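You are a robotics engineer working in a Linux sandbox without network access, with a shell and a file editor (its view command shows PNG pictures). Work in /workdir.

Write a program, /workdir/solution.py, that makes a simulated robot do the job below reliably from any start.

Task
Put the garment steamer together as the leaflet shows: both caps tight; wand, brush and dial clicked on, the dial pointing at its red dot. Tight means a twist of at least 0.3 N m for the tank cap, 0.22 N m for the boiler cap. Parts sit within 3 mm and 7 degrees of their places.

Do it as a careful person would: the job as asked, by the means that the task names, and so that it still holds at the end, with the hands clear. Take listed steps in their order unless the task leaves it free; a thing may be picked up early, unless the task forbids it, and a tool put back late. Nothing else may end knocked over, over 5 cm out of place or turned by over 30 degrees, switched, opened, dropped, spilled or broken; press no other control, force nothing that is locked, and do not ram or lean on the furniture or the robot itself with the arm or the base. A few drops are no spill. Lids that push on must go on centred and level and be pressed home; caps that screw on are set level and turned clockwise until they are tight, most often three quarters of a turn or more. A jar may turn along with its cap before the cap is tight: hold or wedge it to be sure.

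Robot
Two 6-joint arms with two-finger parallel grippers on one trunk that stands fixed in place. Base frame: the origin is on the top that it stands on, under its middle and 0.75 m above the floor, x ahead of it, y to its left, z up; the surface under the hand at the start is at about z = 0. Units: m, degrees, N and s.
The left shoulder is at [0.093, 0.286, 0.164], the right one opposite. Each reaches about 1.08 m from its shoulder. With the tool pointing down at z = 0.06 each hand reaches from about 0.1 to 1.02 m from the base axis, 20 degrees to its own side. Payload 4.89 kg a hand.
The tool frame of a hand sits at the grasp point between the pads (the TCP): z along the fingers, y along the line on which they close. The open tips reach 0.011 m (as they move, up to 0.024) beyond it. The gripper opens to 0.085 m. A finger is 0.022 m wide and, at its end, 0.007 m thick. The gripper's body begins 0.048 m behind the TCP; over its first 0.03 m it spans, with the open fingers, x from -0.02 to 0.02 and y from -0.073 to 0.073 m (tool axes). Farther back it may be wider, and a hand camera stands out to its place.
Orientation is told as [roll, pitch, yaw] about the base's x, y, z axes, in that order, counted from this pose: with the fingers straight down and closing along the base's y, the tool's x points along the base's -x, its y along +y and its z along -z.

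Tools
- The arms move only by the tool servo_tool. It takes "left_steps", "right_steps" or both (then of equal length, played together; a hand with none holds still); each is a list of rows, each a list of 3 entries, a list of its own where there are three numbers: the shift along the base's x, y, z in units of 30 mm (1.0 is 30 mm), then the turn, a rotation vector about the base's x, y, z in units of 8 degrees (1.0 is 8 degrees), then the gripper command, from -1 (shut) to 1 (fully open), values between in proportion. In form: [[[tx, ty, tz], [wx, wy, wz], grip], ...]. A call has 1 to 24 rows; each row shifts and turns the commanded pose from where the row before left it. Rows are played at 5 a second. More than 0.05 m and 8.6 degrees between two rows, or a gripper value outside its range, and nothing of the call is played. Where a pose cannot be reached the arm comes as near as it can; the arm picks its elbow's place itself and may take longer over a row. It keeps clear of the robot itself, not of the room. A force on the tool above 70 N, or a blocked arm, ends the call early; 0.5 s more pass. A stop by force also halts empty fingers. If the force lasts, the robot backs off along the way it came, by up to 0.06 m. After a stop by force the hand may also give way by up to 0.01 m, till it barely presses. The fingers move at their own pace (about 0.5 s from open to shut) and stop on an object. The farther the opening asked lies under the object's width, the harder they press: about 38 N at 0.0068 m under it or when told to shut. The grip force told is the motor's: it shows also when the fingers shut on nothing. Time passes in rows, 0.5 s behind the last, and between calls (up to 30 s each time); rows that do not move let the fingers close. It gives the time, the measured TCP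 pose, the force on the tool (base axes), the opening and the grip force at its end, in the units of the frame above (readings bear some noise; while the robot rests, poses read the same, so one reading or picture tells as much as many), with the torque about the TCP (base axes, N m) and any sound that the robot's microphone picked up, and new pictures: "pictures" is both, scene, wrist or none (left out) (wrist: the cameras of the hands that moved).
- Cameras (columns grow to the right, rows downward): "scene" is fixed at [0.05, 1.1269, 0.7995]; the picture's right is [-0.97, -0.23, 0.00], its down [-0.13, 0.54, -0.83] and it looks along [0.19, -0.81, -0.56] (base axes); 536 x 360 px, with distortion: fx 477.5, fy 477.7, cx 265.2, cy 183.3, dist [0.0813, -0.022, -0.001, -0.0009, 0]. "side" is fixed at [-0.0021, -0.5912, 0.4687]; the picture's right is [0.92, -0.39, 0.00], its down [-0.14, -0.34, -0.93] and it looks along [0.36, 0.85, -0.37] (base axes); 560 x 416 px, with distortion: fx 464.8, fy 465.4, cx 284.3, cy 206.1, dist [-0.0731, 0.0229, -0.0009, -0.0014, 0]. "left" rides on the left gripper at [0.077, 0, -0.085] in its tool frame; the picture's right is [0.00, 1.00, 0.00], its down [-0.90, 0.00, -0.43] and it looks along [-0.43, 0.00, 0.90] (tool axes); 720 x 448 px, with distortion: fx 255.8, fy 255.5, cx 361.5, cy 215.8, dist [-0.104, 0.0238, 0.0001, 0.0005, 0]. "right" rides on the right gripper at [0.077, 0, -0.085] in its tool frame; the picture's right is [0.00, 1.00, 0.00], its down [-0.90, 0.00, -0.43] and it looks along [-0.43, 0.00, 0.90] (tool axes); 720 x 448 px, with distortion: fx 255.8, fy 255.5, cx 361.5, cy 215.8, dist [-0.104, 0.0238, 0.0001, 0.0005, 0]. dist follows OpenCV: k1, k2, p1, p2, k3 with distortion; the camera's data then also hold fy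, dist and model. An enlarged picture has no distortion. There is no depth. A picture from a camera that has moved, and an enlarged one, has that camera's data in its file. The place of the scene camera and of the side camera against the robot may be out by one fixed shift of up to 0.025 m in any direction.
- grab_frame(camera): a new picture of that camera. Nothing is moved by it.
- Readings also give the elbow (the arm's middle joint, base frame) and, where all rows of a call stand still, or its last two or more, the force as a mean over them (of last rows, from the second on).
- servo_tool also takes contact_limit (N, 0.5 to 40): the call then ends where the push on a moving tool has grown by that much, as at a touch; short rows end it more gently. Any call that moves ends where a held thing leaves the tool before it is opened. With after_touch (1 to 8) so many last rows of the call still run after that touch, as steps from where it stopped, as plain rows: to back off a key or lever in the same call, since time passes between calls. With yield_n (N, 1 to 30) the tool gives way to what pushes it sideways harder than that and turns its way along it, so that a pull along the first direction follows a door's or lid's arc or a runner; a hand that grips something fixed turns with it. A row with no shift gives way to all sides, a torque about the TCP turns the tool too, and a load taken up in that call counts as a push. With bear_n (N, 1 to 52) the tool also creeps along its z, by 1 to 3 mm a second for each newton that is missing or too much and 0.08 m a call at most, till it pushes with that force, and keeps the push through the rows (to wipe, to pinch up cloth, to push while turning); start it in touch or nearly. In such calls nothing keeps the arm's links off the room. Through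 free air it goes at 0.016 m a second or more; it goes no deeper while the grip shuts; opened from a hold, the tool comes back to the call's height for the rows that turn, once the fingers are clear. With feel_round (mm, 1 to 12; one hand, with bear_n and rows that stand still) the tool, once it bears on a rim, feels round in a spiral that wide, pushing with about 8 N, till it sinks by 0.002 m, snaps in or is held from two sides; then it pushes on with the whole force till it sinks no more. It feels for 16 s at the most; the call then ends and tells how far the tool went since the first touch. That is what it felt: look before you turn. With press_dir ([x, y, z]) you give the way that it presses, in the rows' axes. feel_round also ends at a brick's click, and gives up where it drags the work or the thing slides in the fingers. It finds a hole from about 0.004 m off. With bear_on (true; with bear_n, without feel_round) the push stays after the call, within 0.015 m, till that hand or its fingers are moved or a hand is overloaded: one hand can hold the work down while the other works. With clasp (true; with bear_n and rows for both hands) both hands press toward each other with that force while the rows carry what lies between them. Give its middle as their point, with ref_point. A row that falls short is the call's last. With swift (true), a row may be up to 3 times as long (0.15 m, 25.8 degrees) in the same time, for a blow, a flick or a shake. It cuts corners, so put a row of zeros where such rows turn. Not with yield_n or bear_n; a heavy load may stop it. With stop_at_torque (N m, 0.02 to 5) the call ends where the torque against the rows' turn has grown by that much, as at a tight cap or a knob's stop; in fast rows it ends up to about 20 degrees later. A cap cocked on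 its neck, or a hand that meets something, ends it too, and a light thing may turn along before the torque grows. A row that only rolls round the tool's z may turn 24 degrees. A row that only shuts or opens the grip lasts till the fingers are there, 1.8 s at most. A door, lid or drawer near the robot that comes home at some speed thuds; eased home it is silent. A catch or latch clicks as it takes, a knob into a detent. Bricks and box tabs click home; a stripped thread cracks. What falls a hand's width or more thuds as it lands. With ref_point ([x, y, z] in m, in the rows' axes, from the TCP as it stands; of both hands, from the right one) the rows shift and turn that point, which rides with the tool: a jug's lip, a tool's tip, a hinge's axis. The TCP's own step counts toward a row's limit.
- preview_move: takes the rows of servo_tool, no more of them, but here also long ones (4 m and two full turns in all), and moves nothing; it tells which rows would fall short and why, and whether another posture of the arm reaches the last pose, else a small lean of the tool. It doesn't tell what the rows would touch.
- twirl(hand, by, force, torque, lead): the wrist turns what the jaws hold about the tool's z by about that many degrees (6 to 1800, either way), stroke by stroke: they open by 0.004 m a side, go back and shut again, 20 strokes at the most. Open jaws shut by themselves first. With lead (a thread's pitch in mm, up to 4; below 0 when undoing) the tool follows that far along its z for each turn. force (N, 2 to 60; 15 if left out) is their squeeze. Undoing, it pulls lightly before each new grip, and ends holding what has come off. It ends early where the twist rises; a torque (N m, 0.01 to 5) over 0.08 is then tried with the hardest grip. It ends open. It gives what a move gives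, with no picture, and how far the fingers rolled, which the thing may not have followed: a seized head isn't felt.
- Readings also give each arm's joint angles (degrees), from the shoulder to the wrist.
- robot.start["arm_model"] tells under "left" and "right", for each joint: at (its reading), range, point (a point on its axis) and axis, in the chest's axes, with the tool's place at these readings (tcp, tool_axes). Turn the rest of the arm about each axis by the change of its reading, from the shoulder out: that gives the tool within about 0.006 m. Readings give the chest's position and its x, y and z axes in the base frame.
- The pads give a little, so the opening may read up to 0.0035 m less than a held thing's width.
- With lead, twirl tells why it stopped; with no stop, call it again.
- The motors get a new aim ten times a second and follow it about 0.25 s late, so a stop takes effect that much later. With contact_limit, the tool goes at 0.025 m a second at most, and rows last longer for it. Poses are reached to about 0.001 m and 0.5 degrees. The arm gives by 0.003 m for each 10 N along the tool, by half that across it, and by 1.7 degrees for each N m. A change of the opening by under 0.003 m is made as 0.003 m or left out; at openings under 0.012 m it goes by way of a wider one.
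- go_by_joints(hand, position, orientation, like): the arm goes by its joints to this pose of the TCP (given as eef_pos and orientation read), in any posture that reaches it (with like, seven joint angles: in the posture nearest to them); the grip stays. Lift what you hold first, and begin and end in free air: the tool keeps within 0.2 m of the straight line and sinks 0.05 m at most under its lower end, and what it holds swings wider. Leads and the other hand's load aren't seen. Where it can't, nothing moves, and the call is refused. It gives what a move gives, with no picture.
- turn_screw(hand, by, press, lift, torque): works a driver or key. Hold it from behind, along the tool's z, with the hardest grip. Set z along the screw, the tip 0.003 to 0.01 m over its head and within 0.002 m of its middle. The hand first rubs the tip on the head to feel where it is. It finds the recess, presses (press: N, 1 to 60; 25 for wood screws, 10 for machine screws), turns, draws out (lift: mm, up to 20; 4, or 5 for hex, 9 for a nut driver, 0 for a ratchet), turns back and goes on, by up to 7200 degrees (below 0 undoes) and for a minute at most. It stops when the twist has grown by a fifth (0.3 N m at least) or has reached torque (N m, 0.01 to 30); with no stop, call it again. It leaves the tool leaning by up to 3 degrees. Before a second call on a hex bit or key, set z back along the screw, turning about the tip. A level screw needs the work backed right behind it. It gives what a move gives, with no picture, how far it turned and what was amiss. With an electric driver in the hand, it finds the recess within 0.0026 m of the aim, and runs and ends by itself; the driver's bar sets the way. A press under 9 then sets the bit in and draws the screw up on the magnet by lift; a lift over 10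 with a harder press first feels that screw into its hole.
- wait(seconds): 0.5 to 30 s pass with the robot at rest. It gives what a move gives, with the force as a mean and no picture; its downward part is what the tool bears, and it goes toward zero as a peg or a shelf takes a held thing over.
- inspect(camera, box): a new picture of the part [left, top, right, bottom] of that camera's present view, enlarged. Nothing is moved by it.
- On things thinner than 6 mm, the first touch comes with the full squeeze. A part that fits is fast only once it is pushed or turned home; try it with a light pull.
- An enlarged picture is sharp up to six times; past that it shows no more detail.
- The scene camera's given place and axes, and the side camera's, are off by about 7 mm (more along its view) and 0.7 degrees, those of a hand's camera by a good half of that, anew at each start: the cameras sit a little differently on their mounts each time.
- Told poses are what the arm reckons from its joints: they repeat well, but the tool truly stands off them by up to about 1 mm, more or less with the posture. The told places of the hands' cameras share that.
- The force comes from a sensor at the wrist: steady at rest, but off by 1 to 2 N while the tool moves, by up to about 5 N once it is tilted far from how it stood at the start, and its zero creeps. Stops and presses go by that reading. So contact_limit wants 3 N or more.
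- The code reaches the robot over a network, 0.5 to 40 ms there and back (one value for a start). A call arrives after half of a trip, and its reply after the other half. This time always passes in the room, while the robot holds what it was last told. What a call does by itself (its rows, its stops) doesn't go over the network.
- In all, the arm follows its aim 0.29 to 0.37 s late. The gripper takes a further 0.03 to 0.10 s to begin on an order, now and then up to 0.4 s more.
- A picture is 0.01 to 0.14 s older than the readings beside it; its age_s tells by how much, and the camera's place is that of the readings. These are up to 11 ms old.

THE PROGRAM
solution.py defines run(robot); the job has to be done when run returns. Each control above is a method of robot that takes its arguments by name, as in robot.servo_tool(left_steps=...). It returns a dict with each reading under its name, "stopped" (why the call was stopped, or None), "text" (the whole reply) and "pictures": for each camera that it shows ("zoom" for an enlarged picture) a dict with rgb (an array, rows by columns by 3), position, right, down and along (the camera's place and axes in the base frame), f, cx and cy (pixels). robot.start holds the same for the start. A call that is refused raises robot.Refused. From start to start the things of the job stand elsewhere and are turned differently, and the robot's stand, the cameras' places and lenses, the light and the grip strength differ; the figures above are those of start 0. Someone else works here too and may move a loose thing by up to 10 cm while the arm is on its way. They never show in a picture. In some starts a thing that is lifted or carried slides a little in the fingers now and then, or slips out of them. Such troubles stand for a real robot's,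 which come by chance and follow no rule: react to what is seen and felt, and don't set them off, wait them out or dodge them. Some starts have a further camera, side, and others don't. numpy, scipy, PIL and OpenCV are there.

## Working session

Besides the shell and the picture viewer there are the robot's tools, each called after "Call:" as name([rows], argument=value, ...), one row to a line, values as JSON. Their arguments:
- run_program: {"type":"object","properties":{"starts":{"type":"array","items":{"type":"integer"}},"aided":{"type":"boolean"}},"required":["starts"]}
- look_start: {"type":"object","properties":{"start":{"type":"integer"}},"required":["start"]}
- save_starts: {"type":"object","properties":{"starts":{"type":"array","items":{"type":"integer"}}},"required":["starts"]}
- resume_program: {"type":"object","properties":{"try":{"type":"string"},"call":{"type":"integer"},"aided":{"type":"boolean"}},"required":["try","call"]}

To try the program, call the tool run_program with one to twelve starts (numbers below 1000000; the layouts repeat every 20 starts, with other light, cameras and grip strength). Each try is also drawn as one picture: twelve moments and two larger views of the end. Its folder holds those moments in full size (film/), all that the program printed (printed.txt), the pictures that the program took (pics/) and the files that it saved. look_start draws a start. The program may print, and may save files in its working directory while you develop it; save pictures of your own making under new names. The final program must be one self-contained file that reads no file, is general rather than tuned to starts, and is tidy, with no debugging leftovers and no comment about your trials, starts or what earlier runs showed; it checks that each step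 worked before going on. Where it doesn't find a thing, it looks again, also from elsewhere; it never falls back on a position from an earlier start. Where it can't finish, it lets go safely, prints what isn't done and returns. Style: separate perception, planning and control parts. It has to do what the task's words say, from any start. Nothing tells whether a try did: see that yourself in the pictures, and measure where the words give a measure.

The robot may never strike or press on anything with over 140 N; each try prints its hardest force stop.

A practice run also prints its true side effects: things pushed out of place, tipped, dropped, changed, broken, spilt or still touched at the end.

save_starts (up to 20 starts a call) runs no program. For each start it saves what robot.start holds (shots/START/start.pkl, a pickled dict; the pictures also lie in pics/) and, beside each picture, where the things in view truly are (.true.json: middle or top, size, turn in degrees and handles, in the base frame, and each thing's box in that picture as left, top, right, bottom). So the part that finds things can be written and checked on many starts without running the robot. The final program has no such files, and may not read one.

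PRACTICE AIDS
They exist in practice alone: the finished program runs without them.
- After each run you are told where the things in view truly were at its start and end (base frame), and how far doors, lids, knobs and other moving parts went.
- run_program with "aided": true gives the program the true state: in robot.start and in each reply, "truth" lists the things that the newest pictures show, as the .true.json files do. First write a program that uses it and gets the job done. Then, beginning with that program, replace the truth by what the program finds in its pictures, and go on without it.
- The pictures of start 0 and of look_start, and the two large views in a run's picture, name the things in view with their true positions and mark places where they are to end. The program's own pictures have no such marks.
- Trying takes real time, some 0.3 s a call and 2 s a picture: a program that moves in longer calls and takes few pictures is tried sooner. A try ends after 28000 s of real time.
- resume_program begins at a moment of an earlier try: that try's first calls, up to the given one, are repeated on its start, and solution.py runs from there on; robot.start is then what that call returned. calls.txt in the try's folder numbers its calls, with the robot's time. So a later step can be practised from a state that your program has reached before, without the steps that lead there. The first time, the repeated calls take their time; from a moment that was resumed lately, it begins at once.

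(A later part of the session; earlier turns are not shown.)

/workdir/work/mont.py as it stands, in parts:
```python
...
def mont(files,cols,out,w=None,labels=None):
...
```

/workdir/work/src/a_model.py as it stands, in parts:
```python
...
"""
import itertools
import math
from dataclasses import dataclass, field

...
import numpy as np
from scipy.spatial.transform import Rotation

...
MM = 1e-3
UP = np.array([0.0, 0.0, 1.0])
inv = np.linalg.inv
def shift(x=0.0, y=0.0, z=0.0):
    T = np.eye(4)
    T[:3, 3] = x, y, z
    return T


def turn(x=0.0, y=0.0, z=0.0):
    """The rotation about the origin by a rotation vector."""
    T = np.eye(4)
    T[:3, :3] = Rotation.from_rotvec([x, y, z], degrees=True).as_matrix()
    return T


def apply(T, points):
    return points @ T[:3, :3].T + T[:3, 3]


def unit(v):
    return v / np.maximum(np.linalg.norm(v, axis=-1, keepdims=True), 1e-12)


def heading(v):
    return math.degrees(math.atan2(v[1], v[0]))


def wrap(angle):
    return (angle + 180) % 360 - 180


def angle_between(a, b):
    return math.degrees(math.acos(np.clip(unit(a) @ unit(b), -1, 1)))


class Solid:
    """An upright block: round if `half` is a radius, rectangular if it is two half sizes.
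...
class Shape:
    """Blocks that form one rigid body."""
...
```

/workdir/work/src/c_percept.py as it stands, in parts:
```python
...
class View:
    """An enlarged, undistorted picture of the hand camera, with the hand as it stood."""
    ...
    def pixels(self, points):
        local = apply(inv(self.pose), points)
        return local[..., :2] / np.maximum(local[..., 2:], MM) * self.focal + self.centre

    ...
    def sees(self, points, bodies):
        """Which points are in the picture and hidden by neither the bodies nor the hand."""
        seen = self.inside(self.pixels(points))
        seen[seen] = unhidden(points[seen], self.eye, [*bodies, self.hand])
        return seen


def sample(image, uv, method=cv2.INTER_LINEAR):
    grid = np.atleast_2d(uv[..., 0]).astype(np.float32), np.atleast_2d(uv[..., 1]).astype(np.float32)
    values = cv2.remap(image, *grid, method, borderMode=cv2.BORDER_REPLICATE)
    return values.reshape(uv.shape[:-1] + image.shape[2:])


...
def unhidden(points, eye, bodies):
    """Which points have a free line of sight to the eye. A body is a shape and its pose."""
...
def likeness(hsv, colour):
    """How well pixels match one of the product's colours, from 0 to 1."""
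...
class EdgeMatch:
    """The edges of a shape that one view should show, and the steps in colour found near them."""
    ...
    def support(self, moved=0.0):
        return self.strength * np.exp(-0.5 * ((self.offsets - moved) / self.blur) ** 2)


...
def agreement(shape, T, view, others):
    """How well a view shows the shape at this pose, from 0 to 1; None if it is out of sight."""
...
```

View /workdir/work/m.png

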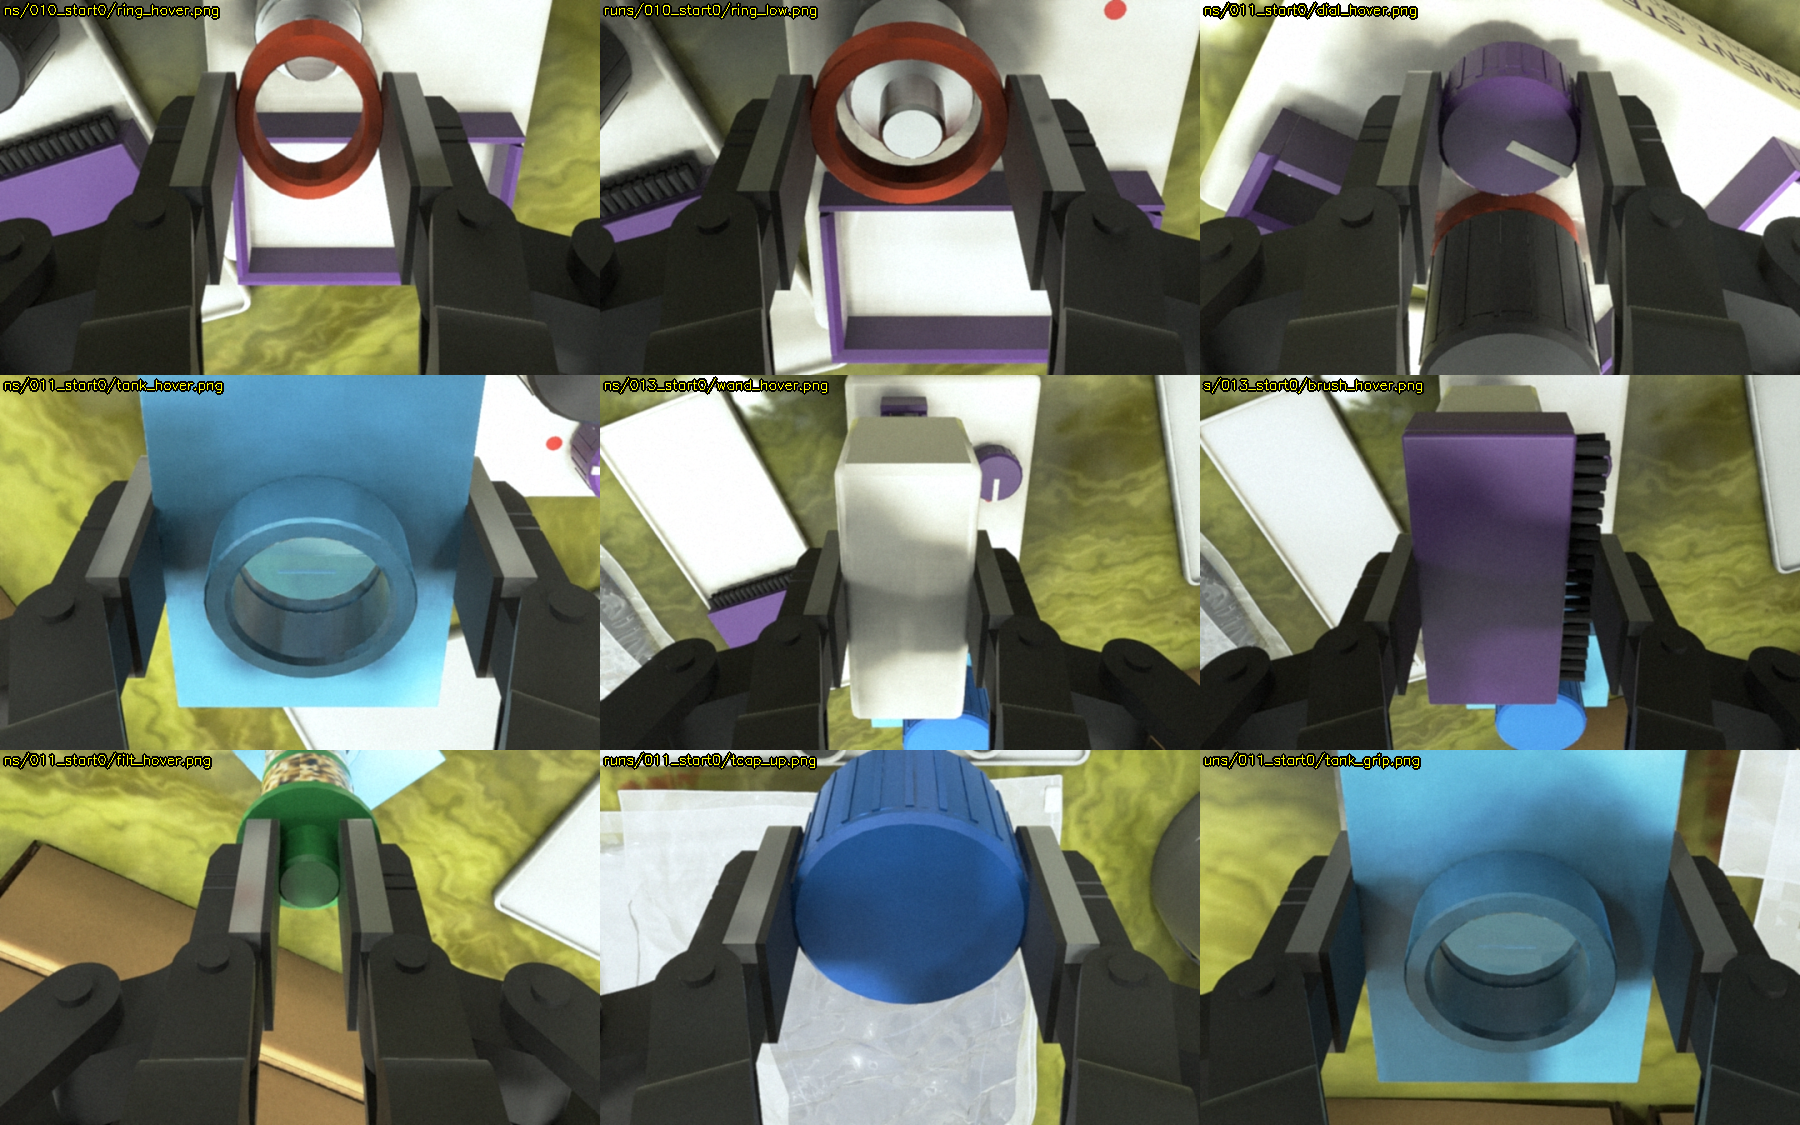

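```bash
cd /workdir; cat > work/src/b_product.py <<'E'


# ------------------------------------------------------------------------------------------------
# The product and the hand
# ------------------------------------------------------------------------------------------------

# Middle hue, half width of the hue and least saturation of each colour.
HUES = {"purple": (272, 22, 0.25), "blue": (216, 12, 0.45), "sky": (198, 12, 0.3),
        "green": (128, 25, 0.35), "red": (10, 14, 0.5)}
SATURATION, BRIGHTNESS = 1, 2
ALL_ROUND = range(0, 360, 15)


@dataclass
class Marks:
    """Spots that tell a thing's front from the `turns` at which it otherwise looks the same.

    They are lower in one channel than the places `beside` them, and face along `normal`.
    """
    spots: list
    beside: list
    normal: tuple
    channel: int
    turns: tuple = (0, 180)


@dataclass
class Grip:
    """A hold from above: the fingertips' middle, the width between them, and the hand's turns."""
    tips: tuple
    width: float
    turns: tuple = ALL_ROUND
    squeeze: float = 16
    soft: bool = False


@dataclass(eq=False)
class Thing:
    """A part, and how it goes onto its host.

    It ends at `seat` in the host's frame. It first meets the host `entry` above that, and rests
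    `loose` above it until it is clicked on or screwed to `twist` (N m) on a thread of `pitch`.
    """
    name: str
    shape: Shape
    host: "Thing" = None
    seat: tuple = (0, 0, 0)
    entry: float = 0
    loose: float = 0
    grip: Grip = None
    marks: Marks = None
    holder: Shape = None
    clicks: bool = False
    twist: float = 0
    pitch: float = 0

    @property
    def round(self):
        return self.shape.solids[0].round


def dot(radius, angle, colour=None):
    a = math.radians(angle)
    return Solid(radius, (50.15, 50.15), colour, at=(45 + 20.5 * math.cos(a), -30 + 20.5 * math.sin(a)))


BASE = Thing("base", Shape(
    Solid((100, 55), (0, 50), "white", sharp=False),
    Solid((32.8, 46.8), (50, 64), "purple", at=(-60, 0), bore=(28.8, 42.8), lead=2),
    Solid((14.35, 12.35), (50, 68), "purple", at=(74, 22), bore=(9.4, 7.4), lead=2),
    Solid(15, (50, 72), at=(14, 22), bore=9.7, lead=1.2, bevel=0.4),
    Solid(3, (50, 60), at=(45, -30), bevel=1),
    dot(2.7, 180), dot(0.95, 135), dot(1.4, 90), dot(1.9, 45)))

TRAP = Thing(
    "limescale trap",
    Shape(Solid(8.5, (0, 40), "metal"), Solid(13.5, (40, 43), "metal"), Solid(7, (43, 55), "metal", bevel=1)),
    BASE, seat=(14, 22, 32), entry=40, grip=Grip((0, 0, 45), 14, squeeze=9),
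    holder=Shape(Solid(12.4, (0, 18), bore=9.2)))

RING = Thing(
    "seal ring", Shape(Solid(21, (0, 8), "red", bore=15.8)),
    BASE, seat=(14, 22, 50), entry=37, grip=Grip((0, 0, 1), 42, squeeze=11, soft=True))

BOILER_CAP = Thing(
    "boiler cap", Shape(Solid(21, (0, 35), "black", bevel=1.4)),
    BASE, seat=(14, 22, 58), entry=29, loose=6, grip=Grip((0, 0, 15), 42), twist=0.22, pitch=2)

DIAL = Thing(
    "dial", Shape(Solid(15, (0, 16), "purple", bevel=1.3), Solid((7, 1.4), (16.1, 16.1), at=(-7.5, 0))),
    BASE, seat=(45, -30, 51), entry=9, loose=1, grip=Grip((0, 0, 3), 30), clicks=True,
    marks=Marks([(-x, 0, 16) for x in range(3, 13)], [(0, 4, 0), (0, -4, 0)], (0, 0, 1), SATURATION,
                turns=range(0, 360, 4)))

TANK = Thing(
    "water tank",
    Shape(Solid((28, 42), (0, 70), "sky"), Solid(18, (70, 82), "sky", bore=13.2, lead=1, bevel=0.4)),
    BASE, seat=(-60, 0, 50), entry=14, grip=Grip((0, 0, 50), 56, turns=(90, 270)),
    marks=Marks([(x, -42, z) for x in range(-6, 7) for z in (27.8, 41, 54.3)], [(0, 0, 4), (0, 0, -4)],
                (0, -1, 0), SATURATION))

FILTER = Thing(
    "filter", Shape(Solid(12, (0, 55)), Solid(16.5, (55, 58), "green"), Solid(7, (58, 70), "green", bevel=1)),
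    TANK, seat=(0, 0, 27), entry=55, grip=Grip((0, 0, 60), 14, squeeze=9),
    holder=Shape(Solid(16, (0, 19), bore=12.7)))

TANK_CAP = Thing(
    "tank cap", Shape(Solid(23, (0, 31), "blue", bevel=1.5)),
    TANK, seat=(0, 0, 71), entry=26, loose=6, grip=Grip((0, 0, 11), 46), twist=0.3, pitch=3)

WAND = Thing(
    "wand",
    Shape(Solid((39.7, 16), (101, 135), "white", bevel=2),
          Solid((39.7, 16), (78, 101), foot=(13.5, 16), sharp=False),
          Solid(13, (18, 78), "purple"), Solid((9, 7), (0, 18), sharp=False)),
    BASE, seat=(74, 22, 50), entry=18, loose=1.4, grip=Grip((0, 0, 110), 32, turns=(0, 180)), clicks=True,
    marks=Marks([(x, -16.5, 107.5) for x in range(-25, 26, 10)] + [(x, -16.5, 95.5) for x in (-10, 0, 10)],
                [(5, 0, 0), (-5, 0, 0)], (0, -1, 0), BRIGHTNESS),
    holder=Shape(Solid((14, 12), (0, 17), bore=(9.6, 7.6))))

BRUSH = Thing(
    "brush",
    Shape(Solid((43.5, 19.4), (0, 18), "purple"), Solid((39, 4.6), (2, 14), "black", at=(0, -24), sharp=False)),
    WAND, seat=(0, 0, 121), entry=14, loose=1, grip=Grip((0, -4.5, 2), 48, turns=(0, 180)), clicks=True,
    marks=Marks([(x, -25, 13) for x in range(-34, 35, 2)], [(0, 20, 5)], (0, 0, 1), BRIGHTNESS))

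STEPS = (TRAP, RING, BOILER_CAP, DIAL, TANK, FILTER, TANK_CAP, WAND, BRUSH)

FULL_GAP = 85 * MM
DOWN = np.diag([-1.0, 1.0, -1.0, 1.0])
CAMERA_AT = np.array([77, 0, -85]) * MM
CAMERA_BODY = Shape(Solid((30, 22), (-130, -76), at=(80, 0)), spacing=8 * MM)


def tip_reach(gap):
    """How far the fingertips stand beyond the TCP; their links swing on an arc."""
    return math.sqrt(0.0575 ** 2 - (gap / 2 - 0.0055) ** 2) - 0.033


@functools.lru_cache(None)
def gripper_shape(gap_mm):
    half, tip = gap_mm / 2, tip_reach(gap_mm * MM) / MM
    finger = [(11.3, 0, 7.6, tip - 38, tip), (12, 7, 14, tip - 38, tip - 8), (14, 7, 24, tip - 45, tip - 24),
              (20, 2, 32, -95, tip - 38)]
    blocks = [Solid((x, (outer - inner) / 2), (back, front), at=(0, side * (half + (inner + outer) / 2)))
              for x, inner, outer, back, front in finger for side in (-1, 1)]
    return Shape(*blocks, Solid((20, 25), (-80, -48)), Solid(42, (-200, -78)), spacing=6 * MM)


def gripper(gap):
    """The gripper's shape in the tool frame at an opening."""
    return gripper_shape(round(gap / MM))
E
sed -i 's/^import itertools/import functools\nimport itertools/; s/from dataclasses import dataclass, field/from dataclasses import dataclass/' work/src/a_model.py
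cat > work/src/c_search.py <<'E'


BLURS = (4, 3, 2, 1.4, 1, 0.7, 0.5, 0.35, 0.25, 0.25)
CONVINCING = 0.3


def measure(shape, guess, views, others, spread, widest=2, **options):
    """The fitted pose, and how well the views agree with it."""
    T = fit(shape, guess, views, others, spread, [blur for blur in BLURS if blur <= widest], **options)
    scores = [score for view in views if (score := agreement(shape, T, view, others)) is not None]
    return T, np.mean(scores) if scores else 0.0


def mark_contrast(thing, T, view, others):
    """How clearly a view shows the thing's marks at this pose; 0 if they are out of sight."""
    marks = thing.marks
    spots, normal = np.array(marks.spots) * MM, np.array(marks.normal)
    outside = apply(T, spots + MM * normal)
    seen = view.sees(outside, others)
    if unit(view.eye - outside.mean(0)) @ T[:3, :3] @ normal < 0.3 or seen.mean() < 0.5:
        return 0.0
    places = spots[seen] + np.array([(0, 0, 0), *marks.beside])[:, None] * MM
    contrasts = []
    for error in itertools.product((-MM, 0, MM), repeat=3):
        level = sample(view.hsv, view.pixels(apply(T, places + error)), cv2.INTER_NEAREST)[..., marks.channel]
        contrasts.append(np.median(1 - level[0] / (level[1:].min(0) + 0.01)))
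    return max(contrasts)


def facing(thing, T, view, others):
    """Of the poses that look alike, the one whose marks the view shows best, and their contrast."""
    poses = [T @ turn(z=angle) for angle in thing.marks.turns]
    contrasts = [mark_contrast(thing, pose, view, others) for pose in poses]
    return poses[int(np.argmax(contrasts))], max(contrasts)


class Planes:
    """Several views laid over each other on level planes, where all that has this height coincides."""

    CORNER, SIZE, CELL, LEVEL = np.array([0.0, -0.44]), (350, 510), 2 * MM, 3 * MM

    def __init__(self, views, blur):
        self.views, self.blur, self.maps = views, blur * MM / self.CELL, {}
        self.cells = self.CORNER + self.CELL * np.moveaxis(np.indices(self.SIZE), 0, 2)

    @staticmethod
    def _feature(view, uv, colour):
        """A colour's likeness, or else the direction of edges as a complex number of twice its angle."""
        if colour:
            return likeness(sample(view.hsv, uv, cv2.INTER_NEAREST), colour)
        dx, dy = np.gradient(sample(view.tones, uv), axis=(0, 1))
        return ((dx + 1j * dy) ** 2).sum(2) / ((dx ** 2 + dy ** 2).sum(2) + 60)

    def _map(self, level, colour):
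        if (level, colour) not in self.maps:
            points = np.dstack([self.cells, np.full(self.SIZE, level * self.LEVEL)])
            total, count = 0, 0
            for view in self.views:
                uv = view.pixels(points)
                inside = view.inside(uv)
                total, count = total + self._feature(view, uv, colour) * inside, count + inside
            mean = gaussian_filter(total / np.maximum(count, 1.5), self.blur)
            self.maps[level, colour] = np.pad(mean, 64).astype(np.float32 if colour else np.complex64)
        return self.maps[level, colour]

    def _mean(self, points, colour, weights):
        """For each cell, the weighted mean of a feature over the points, counted from that cell."""
        total = 0
        cells = np.round(points / [self.CELL, self.CELL, self.LEVEL]).astype(int) + [64, 64, 0]
        for (i, j, level), weight in zip(cells, weights):
            total = total + weight * self._map(level, colour)[i:i + self.SIZE[0], j:j + self.SIZE[1]]
        return total.real / len(points)

    def scores(self, shape, rest, yaws):
        """For each yaw of a resting pose, how well the shape matches with its middle at each cell."""
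        rest = shift(*-apply(rest, shape.middle)[:2]) @ rest
        above = 5 * UP
        edges, tangents = shape.edges(apply(inv(rest), above), 5 * MM)
        edges, tangents, skin = apply(rest, edges), tangents @ rest[:3, :3].T, apply(rest, shape.skin)
        level = np.nonzero((np.abs(tangents[:, 2]) < 0.3) & unhidden(edges, above, [(shape, rest)]))[0]
        level = level[::len(level) // 90 + 1]
        on_top = unhidden(skin + 0.3 * MM * UP, above, [(shape, rest @ shift(z=1e-5))])
        patches = {colour: skin[on_top & (shape.paint == colour)] for colour in set(shape.paint[on_top]) - {""}}
        for yaw in yaws:
            R = turn(z=yaw)
            directions = tangents[level] @ R[:3, :3].T
            normals = (-(directions[:, 0] - 1j * directions[:, 1]) ** 2).astype(np.complex64)
            score = np.maximum(self._mean(apply(R, edges[level]), None, normals), 0)
            for colour, patch in patches.items():
                patch = patch[::len(patch) // 24 + 1]
                score *= 0.1 + self._mean(apply(R, patch), colour, itertools.repeat(1))
            yield R @ rest, score

    def candidates(self, thing, rest, count):
        """The likeliest poses of a thing that rests in a given way."""
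        upright = abs(rest[2, 2]) > 0.99
        poses, best, choice = [], np.zeros(self.SIZE), np.zeros(self.SIZE, int)
        for pose, score in self.scores(thing.shape, rest, [0] if thing.round and upright else range(0, 360, 6)):
            choice[score > best] = len(poses)
            best = np.maximum(best, score)
            poses.append(pose)
        peaks = np.argwhere((best == maximum_filter(best, 9)) & (best > 0))
        peaks = peaks[np.argsort(-best[tuple(peaks.T)])[:count]]
        return [shift(*self.cells[i, j]) @ poses[choice[i, j]] for i, j in peaks]
E
sed -i 's/^from scipy.spatial.transform import Rotation/from scipy.ndimage import gaussian_filter, maximum_filter\nfrom scipy.spatial.transform import Rotation/' work/src/a_model.py
cat > work/t2.py <<'E'
import pickle,sys,time
for f in 'a_model b_product c_percept c_search'.split(): exec(open(f'work/src/{f}.py').read())
sys.path.insert(0,'work');import mont
NAME={'steamer base':BASE,'limescale trap':TRAP,'seal ring':RING,'boiler cap':BOILER_CAP,'steam dial':DIAL,'water tank':TANK,'filter cartridge':FILTER,'tank cap':TANK_CAP,'steam wand':WAND,'fabric brush':BRUSH}
def toolpose(r):
    T=shift(*r['tcp']);T[:3,:3]=Rotation.from_euler('xyz',r['rpy'],degrees=True).as_matrix();return T@DOWN
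def truthpose(t):
    T=shift(*t['centre'][:2],t['foot_top_z'][0])@turn(z=t['yaw'])
    return T@shift(y=0.0045) if 'brush' in t['name'] else T
def overlay(shape,T,v,others=(),k=1.5):
    m=EdgeMatch(v,shape,T,others);im=cv2.resize(v.rgb[:,:,::-1],None,fx=k,fy=k)
    if len(m.points)<3:return im
    m.measure(T,0.35*MM);s=m.support().max(1)
    for u,g in zip(v.pixels(m.world),s): cv2.circle(im,tuple(np.round(((u+.5)*k-.5)*16).astype(int)),20,(0,int(255*g),int(255*(1-g))),-1,cv2.LINE_AA,4)
    return im
def desc(T): return '%7.2f %7.2f %6.2f yaw %7.2f tilt %.2f'%(*(T[:3,3]*1e3),heading(T[:,0]),angle_between(T[:3,2],UP))
def views(s):
    R=pickle.load(open(f'runs/014_start{s}/rec.pkl','rb'))
    for r in R:r['v']=View(r['pic'],np.eye(4),(gripper(r['gap']),toolpose(r)))
    return R
def load(s):
    R=views(s)
    V=[r['v'] for r in R if r['tag'] in('base','survey')];told=V[0].pose.copy()
    B,a=measure(BASE.shape,truthpose(R[0]['truth']['steamer base']),V,[],(5,5,0,0,0,3),4,mount_spread=(3,3,3,.6,.6,.6))
    M=inv(told)@V[0].pose
    for r in R:
        if r['v'] not in V:r['v'].pose=r['v'].pose@M
    return R,B,M
if __name__=='__main__':
  for s in map(int,sys.argv[1:]):
    R=views(s);V=[r['v'] for r in R if r['tag']=='survey'];t=time.time()
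    P=Planes(V,3);T0=truthpose(R[0]['truth']['steamer base'])
    for c in P.candidates(BASE,np.eye(4),3):
        T,a=measure(BASE.shape,c,[copy for copy in map(__import__('copy').copy,V)],[],(5,5,0,0,0,3),4,mount_spread=(3,3,3,.6,.6,.6))
        print(s,'base',desc(c),'->',desc(T),round(a,2),'| true',desc(T0),round(time.time()-t,1))
    R,B,M=load(s);V=[r['v'] for r in R if r['tag']=='survey'];P=Planes(V,1.5)
    for n,th in NAME.items():
        if th is BASE: continue
        t=time.time();T0=truthpose(R[0]['truth'].get(n) or R[-1]['truth'][n]);o=[]
        for c in P.candidates(th,shift(z=3*MM),3):
            T,a=measure(th.shape,c,V,[(BASE.shape,B)],(3,3,3,1,1,3))
            o.append('%5.1f %4.0f %.2f'%(np.linalg.norm((T-T0)[:3,3])*1e3,0 if th.round else wrap(heading(T[:,0])-heading(T0[:,0])),a))
        print('  %-18s'%n,' | '.join(o),round(time.time()-t,1))
E
python3 work/t2.py 21 27 44
```

```text
21 base  320.00  102.00   0.00 yaw   72.00 tilt 0.00 ->  323.77  102.94   0.00 yaw   71.28 tilt 0.00 0.7 | true  322.00  104.00   0.00 yaw   71.00 tilt 0.00 2.0
21 base  284.00   -6.00   0.00 yaw -108.00 tilt 0.00 ->  286.49   -9.45   0.00 yaw -108.83 tilt 0.00 0.38 | true  322.00  104.00   0.00 yaw   71.00 tilt 0.00 2.2
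21 base  318.00  -12.00   0.00 yaw  -84.00 tilt 0.00 ->  316.73  -12.84   0.00 yaw  -86.08 tilt 0.00 0.14 | true  322.00  104.00   0.00 yaw   71.00 tilt 0.00 2.4
  limescale trap       0.6    0 0.66 | 167.3    0 0.60 | 214.2    0 0.23 0.5
  seal ring            1.0    0 0.84 |  35.8    0 0.03 |  36.4    0 0.06 0.5
  boiler cap           0.9    0 0.76 | 369.3    0 0.30 | 212.4    0 0.00 0.5
  steam dial           0.6    0 0.62 | 372.1    0 0.19 | 430.2    0 0.17 0.4
  water tank           0.6    0 0.60 |  31.0 -179 0.21 |  37.3  114 0.07 1.4
  filter cartridge     0.6    0 0.65 | 206.5    0 0.00 | 426.4    0 0.00 0.5
  tank cap             0.6    0 0.64 | 160.1    0 0.17 | 134.3    0 0.23 0.4
  steam wand          33.0 -179 0.09 |  40.5  179 0.13 | 310.0 -108 0.30 1.1
  fabric brush         1.4    1 0.82 |  34.9   90 0.33 |  38.4 -179 0.29 1.0
27 base  224.00   54.00   0.00 yaw -174.00 tilt 0.00 ->  222.09   56.98   0.00 yaw -176.67 tilt 0.00 0.64 | true  223.00   58.00   0.00 yaw -177.00 tilt 0.00 2.0
27 base  342.00   66.00   0.00 yaw    6.00 tilt 0.00 ->  342.67   65.75   0.00 yaw    3.62 tilt 0.00 0.15 | true  223.00   58.00   0.00 yaw -177.00 tilt 0.00 2.2
27 base  314.00  -66.00   0.00 yaw  -66.00 tilt 0.00 ->  316.01  -67.71   0.00 yaw  -61.12 tilt 0.00 0.1 | true  223.00   58.00   0.00 yaw -177.00 tilt 0.00 2.4
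  limescale trap       0.8    0 0.74 | 262.5    0 0.34 | 246.5    0 0.29 0.6
  seal ring            1.0    0 0.84 |  35.8    0 0.08 | 360.7    0 0.00 0.5
  boiler cap           1.3    0 0.75 |  71.6    0 0.24 | 362.4    0 0.29 0.4
  steam dial           1.0    0 0.49 | 421.2    0 0.19 | 363.8    0 0.22 0.4
  water tank           1.5    0 0.60 |  30.7  179 0.17 |  37.3  -82 0.10 1.5
  filter cartridge     1.3    0 0.64 | 265.6    0 0.00 | 410.7    0 0.00 0.6
  tank cap             0.8    0 0.71 | 162.1    0 0.15 | 132.3    0 0.14 0.4
  steam wand         412.7   96 0.22 | 198.4  -89 0.13 | 297.9    6 0.14 1.2
  fabric brush         0.4    1 0.78 |  37.6 -179 0.39 |  33.1  -91 0.32 1.1
44 base  300.00  106.00   0.00 yaw  -66.00 tilt 0.00 ->  299.96  104.06   0.00 yaw  -63.81 tilt 0.00 0.65 | true  304.00  106.00   0.00 yaw  -64.00 tilt 0.00 2.1
44 base  244.00  210.00   0.00 yaw  120.00 tilt 0.00 ->  242.98  209.33   0.00 yaw  121.26 tilt 0.00 0.18 | true  304.00  106.00   0.00 yaw  -64.00 tilt 0.00 2.4
44 base  336.00  -20.00   0.00 yaw  -78.00 tilt 0.00 ->  337.38  -21.45   0.00 yaw  -73.55 tilt 0.00 0.11 | true  304.00  106.00   0.00 yaw  -64.00 tilt 0.00 2.6
  limescale trap       1.1    0 0.64 | 298.5    0 0.44 | 413.6    0 0.32 0.5
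  seal ring            0.6    0 0.81 | 367.0    0 0.00 |  36.5    0 0.03 0.4
  boiler cap           0.7    0 0.70 | 367.3    0 0.26 | 149.8    0 0.00 0.4
  steam dial           0.5    0 0.59 | 424.8    0 0.21 | 365.7    0 0.21 0.4
  water tank           1.5    0 0.64 |  29.6  180 0.23 |  34.7  111 0.07 1.2
  filter cartridge     1.2    0 0.63 | 220.2    0 0.00 | 277.5    0 0.00 0.5
  tank cap             0.4    0 0.61 | 160.6    0 0.22 | 136.3    0 0.20 0.3
  steam wand         180.6   90 0.16 | 278.7  -64 0.17 | 315.4  114 0.13 0.9
  fabric brush         0.7   -0 0.77 |  34.0   90 0.27 | 413.7  177 0.38 0.9
```

```bash
cd /workdir; cat > work/t3.py <<'E'
exec(open('work/t2.py').read().split("if __name__")[0])
ims=[]
for s in (21,27,31,38,44,49):
    R,B,M=load(s)
    for n in ('water tank','steam wand','steam dial','fabric brush'):
        th=NAME[n];rs=[r for r in R if r['tag'].endswith(n) and not (n=='fabric brush' and 'hover' in r['tag'])];V=[r['v'] for r in rs];T0=truthpose(R[-1]['truth'][n])
        T,a=measure(th.shape,T0,V,[],(3,3,3,1,1,3))
        t=time.time()
        o=['%s %.2f/%.2f f%.0f'%(r['tag'].split()[0],mark_contrast(th,T,r['v'],[]),mark_contrast(th,T@turn(z=180),r['v'],[]),wrap(heading(facing(th,T,r['v'],[])[0][:,0])-heading(T[:,0]))) for r in rs]
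        print(s,n,desc(T),round(a,2),o,round(time.time()-t,1))
        if s in(21,44) and n=='steam wand': ims+=[overlay(th.shape,T,v) for v in V]
mont.mont(ims,3,'work/m.png',660)
E
python3 work/t3.py
```

```text
21 water tank  415.23  298.99   4.23 yaw  -90.03 tilt 0.11 0.59 ['over 0.00/0.00 f0', 'hover 0.00/0.00 f0', 'side 0.56/0.00 f0'] 0.0
21 steam wand  430.07  -89.36   4.95 yaw  -91.51 tilt 0.58 0.54 ['over 0.00/0.00 f0', 'hover 0.00/0.00 f0', 'side 0.70/0.00 f0'] 0.0
21 steam dial  211.27  281.41   4.49 yaw -140.23 tilt 0.26 0.78 ['over 0.82/0.05 f0', 'hover 0.84/0.01 f0'] 0.2
21 fabric brush  365.11  -88.56   1.67 yaw  -91.68 tilt 0.07 0.82 ['over 0.80/-0.23 f0'] 0.0
27 water tank  416.23  250.04   3.79 yaw  -90.05 tilt 0.19 0.66 ['over 0.00/0.00 f0', 'hover 0.00/0.00 f0', 'side 0.67/0.00 f0'] 0.0
27 steam wand  431.72 -129.82   4.93 yaw  -90.80 tilt 0.33 0.52 ['over 0.00/0.00 f0', 'hover 0.00/0.00 f0', 'side 0.68/0.00 f0'] 0.0
27 steam dial  211.85  232.06   4.10 yaw -140.28 tilt 0.17 0.8 ['over 0.97/0.03 f0', 'hover 0.59/0.02 f0'] 0.2
27 fabric brush  367.46 -128.55   2.24 yaw  -90.68 tilt 0.05 0.83 ['over 0.71/-0.47 f0'] 0.0
31 water tank  415.71  200.06   3.87 yaw  -90.09 tilt 0.24 0.63 ['over 0.00/0.00 f0', 'hover 0.00/0.00 f0', 'side 0.70/0.00 f0'] 0.0
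31 steam wand  433.38 -186.91   4.87 yaw  -90.09 tilt 0.82 0.49 ['over 0.00/0.00 f0', 'hover 0.00/0.00 f0', 'side 0.71/0.00 f0'] 0.0
31 steam dial  211.46  182.34   3.94 yaw -140.35 tilt 0.27 0.78 ['over 0.81/0.04 f0', 'hover 0.70/0.04 f0'] 0.2
31 fabric brush  368.13 -188.14   2.18 yaw  -90.22 tilt 0.19 0.81 ['over 0.76/-0.51 f0'] 0.0
38 water tank  416.25  300.38   3.94 yaw  -90.01 tilt 0.21 0.66 ['over 0.00/0.00 f0', 'hover 0.00/0.00 f0', 'side 0.57/0.00 f0'] 0.0
38 steam wand  426.13 -100.87   4.82 yaw  -90.01 tilt 0.51 0.46 ['over 0.00/0.00 f0', 'hover 0.00/0.00 f0', 'side 0.66/0.00 f0'] 0.0
38 steam dial  212.15  282.72   4.03 yaw -140.35 tilt 0.22 0.82 ['over 1.00/0.02 f0', 'hover 0.97/-0.02 f4'] 0.2
38 fabric brush  361.84 -100.39   3.59 yaw  -89.84 tilt 0.03 0.83 ['over 0.74/-0.25 f0'] 0.0
44 water tank  415.29  300.48   4.05 yaw  -90.01 tilt 0.13 0.64 ['over 0.00/0.00 f0', 'hover 0.00/0.00 f0', 'side 0.44/0.00 f0'] 0.0
44 steam wand  433.94  -79.07   4.91 yaw  -89.02 tilt 0.61 0.5 ['over 0.00/0.00 f0', 'hover 0.00/0.00 f0', 'side 0.70/0.00 f0'] 0.0
44 steam dial  211.04  282.52   4.64 yaw -140.09 tilt 0.17 0.75 ['over 0.91/0.04 f0', 'hover 0.89/-0.02 f0'] 0.2
44 fabric brush  368.65  -81.16   1.55 yaw  -89.24 tilt 0.07 0.85 ['over 0.78/-0.17 f0'] 0.0
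49 water tank  415.29  299.42   4.15 yaw  -90.07 tilt 0.13 0.62 ['over 0.00/0.00 f0', 'hover 0.00/0.00 f0', 'side 0.50/0.00 f0'] 0.0
49 steam wand  433.29  -94.59   4.76 yaw  -91.06 tilt 0.78 0.46 ['over 0.00/0.00 f0', 'hover 0.00/0.00 f0', 'side 0.65/0.00 f0'] 0.0
49 steam dial  211.04  281.85   4.24 yaw -140.30 tilt 0.16 0.76 ['over 0.93/0.04 f0', 'hover 0.87/0.05 f0'] 0.2
49 fabric brush  368.27  -94.69   1.97 yaw  -91.18 tilt 0.08 0.8 ['over 0.77/-0.28 f0'] 0.0
```

View /workdir/work/m.png

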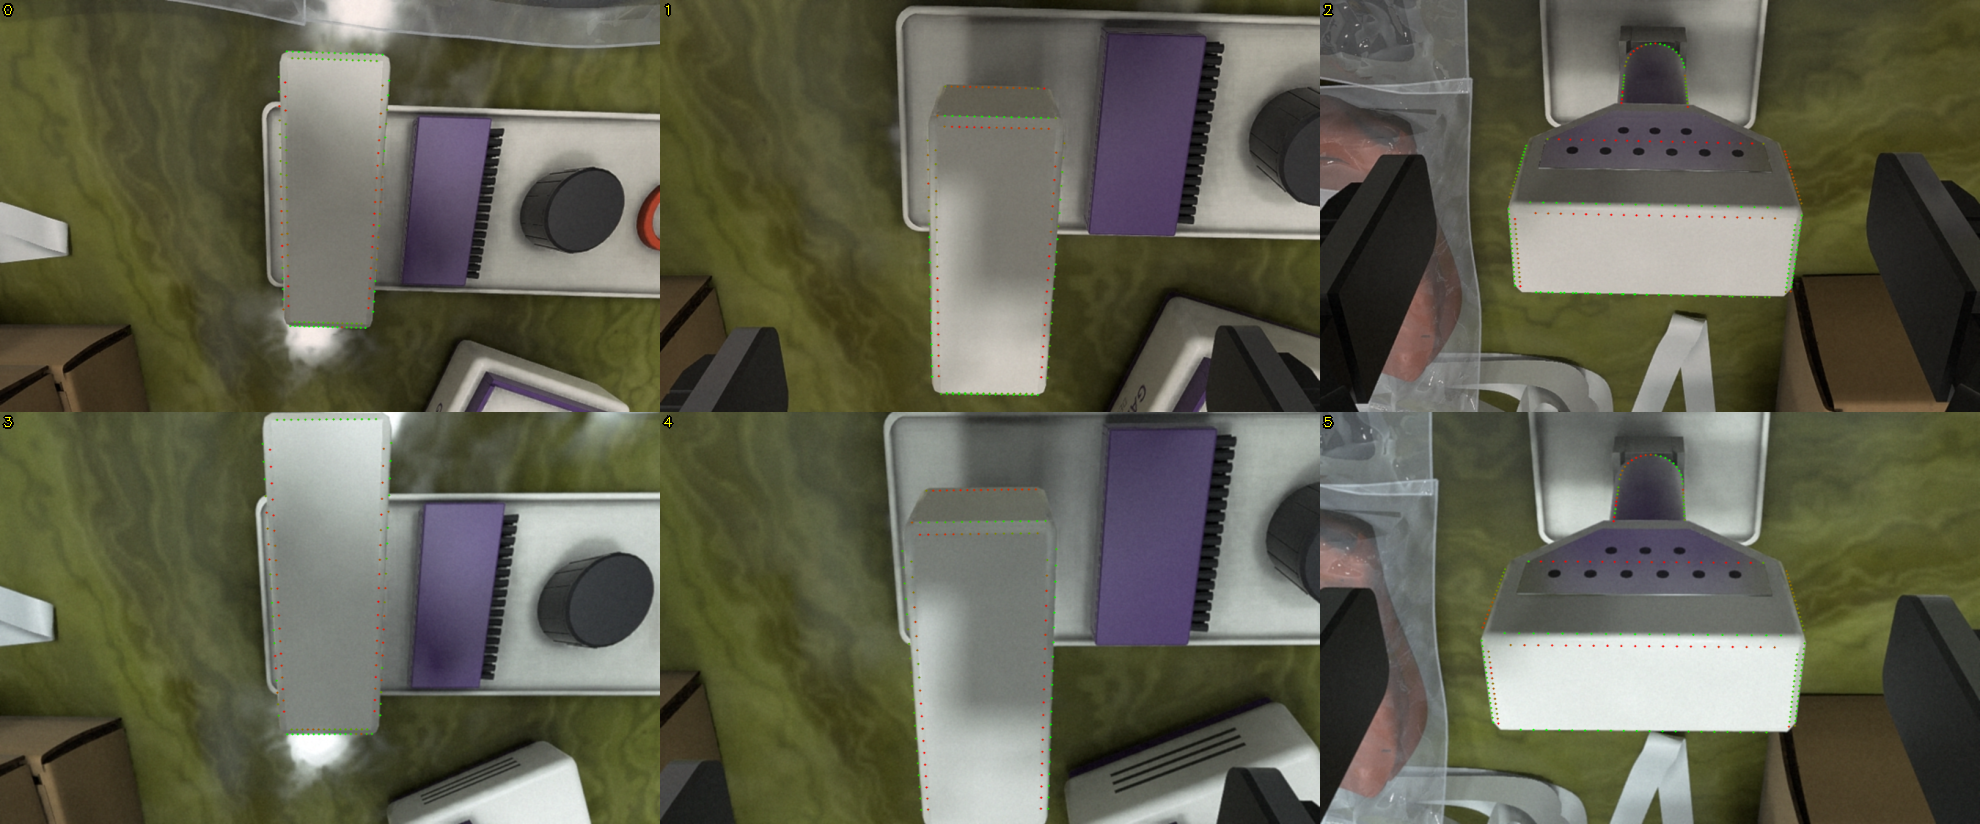

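```bash
cd /workdir; cat > work/t4.py <<'E'
exec(open('work/t2.py').read().split("if __name__")[0])
D={s:load(s) for s in (21,27,31,38,44,49)}
def test(n,sh,free=False):
    out=[]
    for s,(R,B,M) in D.items():
        V=[r['v'] for r in R if (r['tag'].endswith(n) and not (n=='fabric brush' and 'hover' in r['tag'])) or (n=='fabric brush' and r['tag'] in('survey','over steam wand','hover steam wand','over boiler cap'))];T0=truthpose(R[-1]['truth'][n])
        oth=[(WAND.shape,truthpose(R[-1]['truth']['steam wand']))] if n=='fabric brush' else []
        T,a=measure(sh,T0,V,oth,(3,3,3,1,1,3) if free else (3,3,0,0,0,3))
        out.append((a,T[2,3]*1e3,T[2,0]*57.3,T[2,1]*57.3))
    return np.array(out) if free else np.mean([o[0] for o in out])
def wand(p): return Shape(Solid((p[0],p[1]),(p[3],p[2]),"white",bevel=0),Solid((39.7, 16), (78, p[3]), foot=(13.5, 16), sharp=False),Solid(p[4],(p[5],78),"purple"),Solid((9,7),(0,18),sharp=False))
def brush(p): return Shape(Solid((p[0],p[1]),(0,p[2]),"purple"),Solid((39, 4.6), (2, 14), "black", at=(0, -24), sharp=False))
for n,f,p in(('steam wand',wand,[39.5,15.8,134.6,101,13,18]),('fabric brush',brush,[43.3,19.3,18])):
    best=test(n,f(p))
    for st in(.6,.3,.15):
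        for i in range(len(p)):
            for sg in(1,-1):
                while True:
                    q=list(p);q[i]+=sg*st;a=test(n,f(q))
                    if a>best+1e-3:best,p=a,q
                    else:break
        print(n,np.round(p,2),best,flush=True)
    print(test(n,f(p),True).round(2))
E
python3 work/t4.py
```

```text
steam wand [ 39.5  15.8 134.   99.2  13.6  19.8] 0.6290642724637345
steam wand [ 39.8  15.8 134.  100.1  13.9  20.4] 0.6896993521420888
steam wand [ 39.8   15.8  133.85 100.1   13.9   20.4 ] 0.6913051559861764
[[ 0.71  4.05 -0.03  0.41]
 [ 0.73  4.17 -0.11  0.48]
 [ 0.71  4.   -0.21  0.54]
 [ 0.77  3.98  0.03  0.56]
 [ 0.73  4.17 -0.09  0.36]
 [ 0.66  3.89 -0.16  0.52]]
fabric brush [43.3 19.3 17.4] 0.6705279101128451
fabric brush [43.3 19.6 17.1] 0.6810561460813104
fabric brush [43.3 19.6 17.1] 0.6810561460813104
[[ 0.72  4.1   0.18 -0.37]
 [ 0.7   3.74 -0.24  0.24]
 [ 0.69  4.93 -0.13 -0.63]
 [ 0.74  4.06  0.81 -0.17]
 [ 0.74  3.96 -0.02 -0.61]
 [ 0.65  3.6  -0.6  -0.16]]
```

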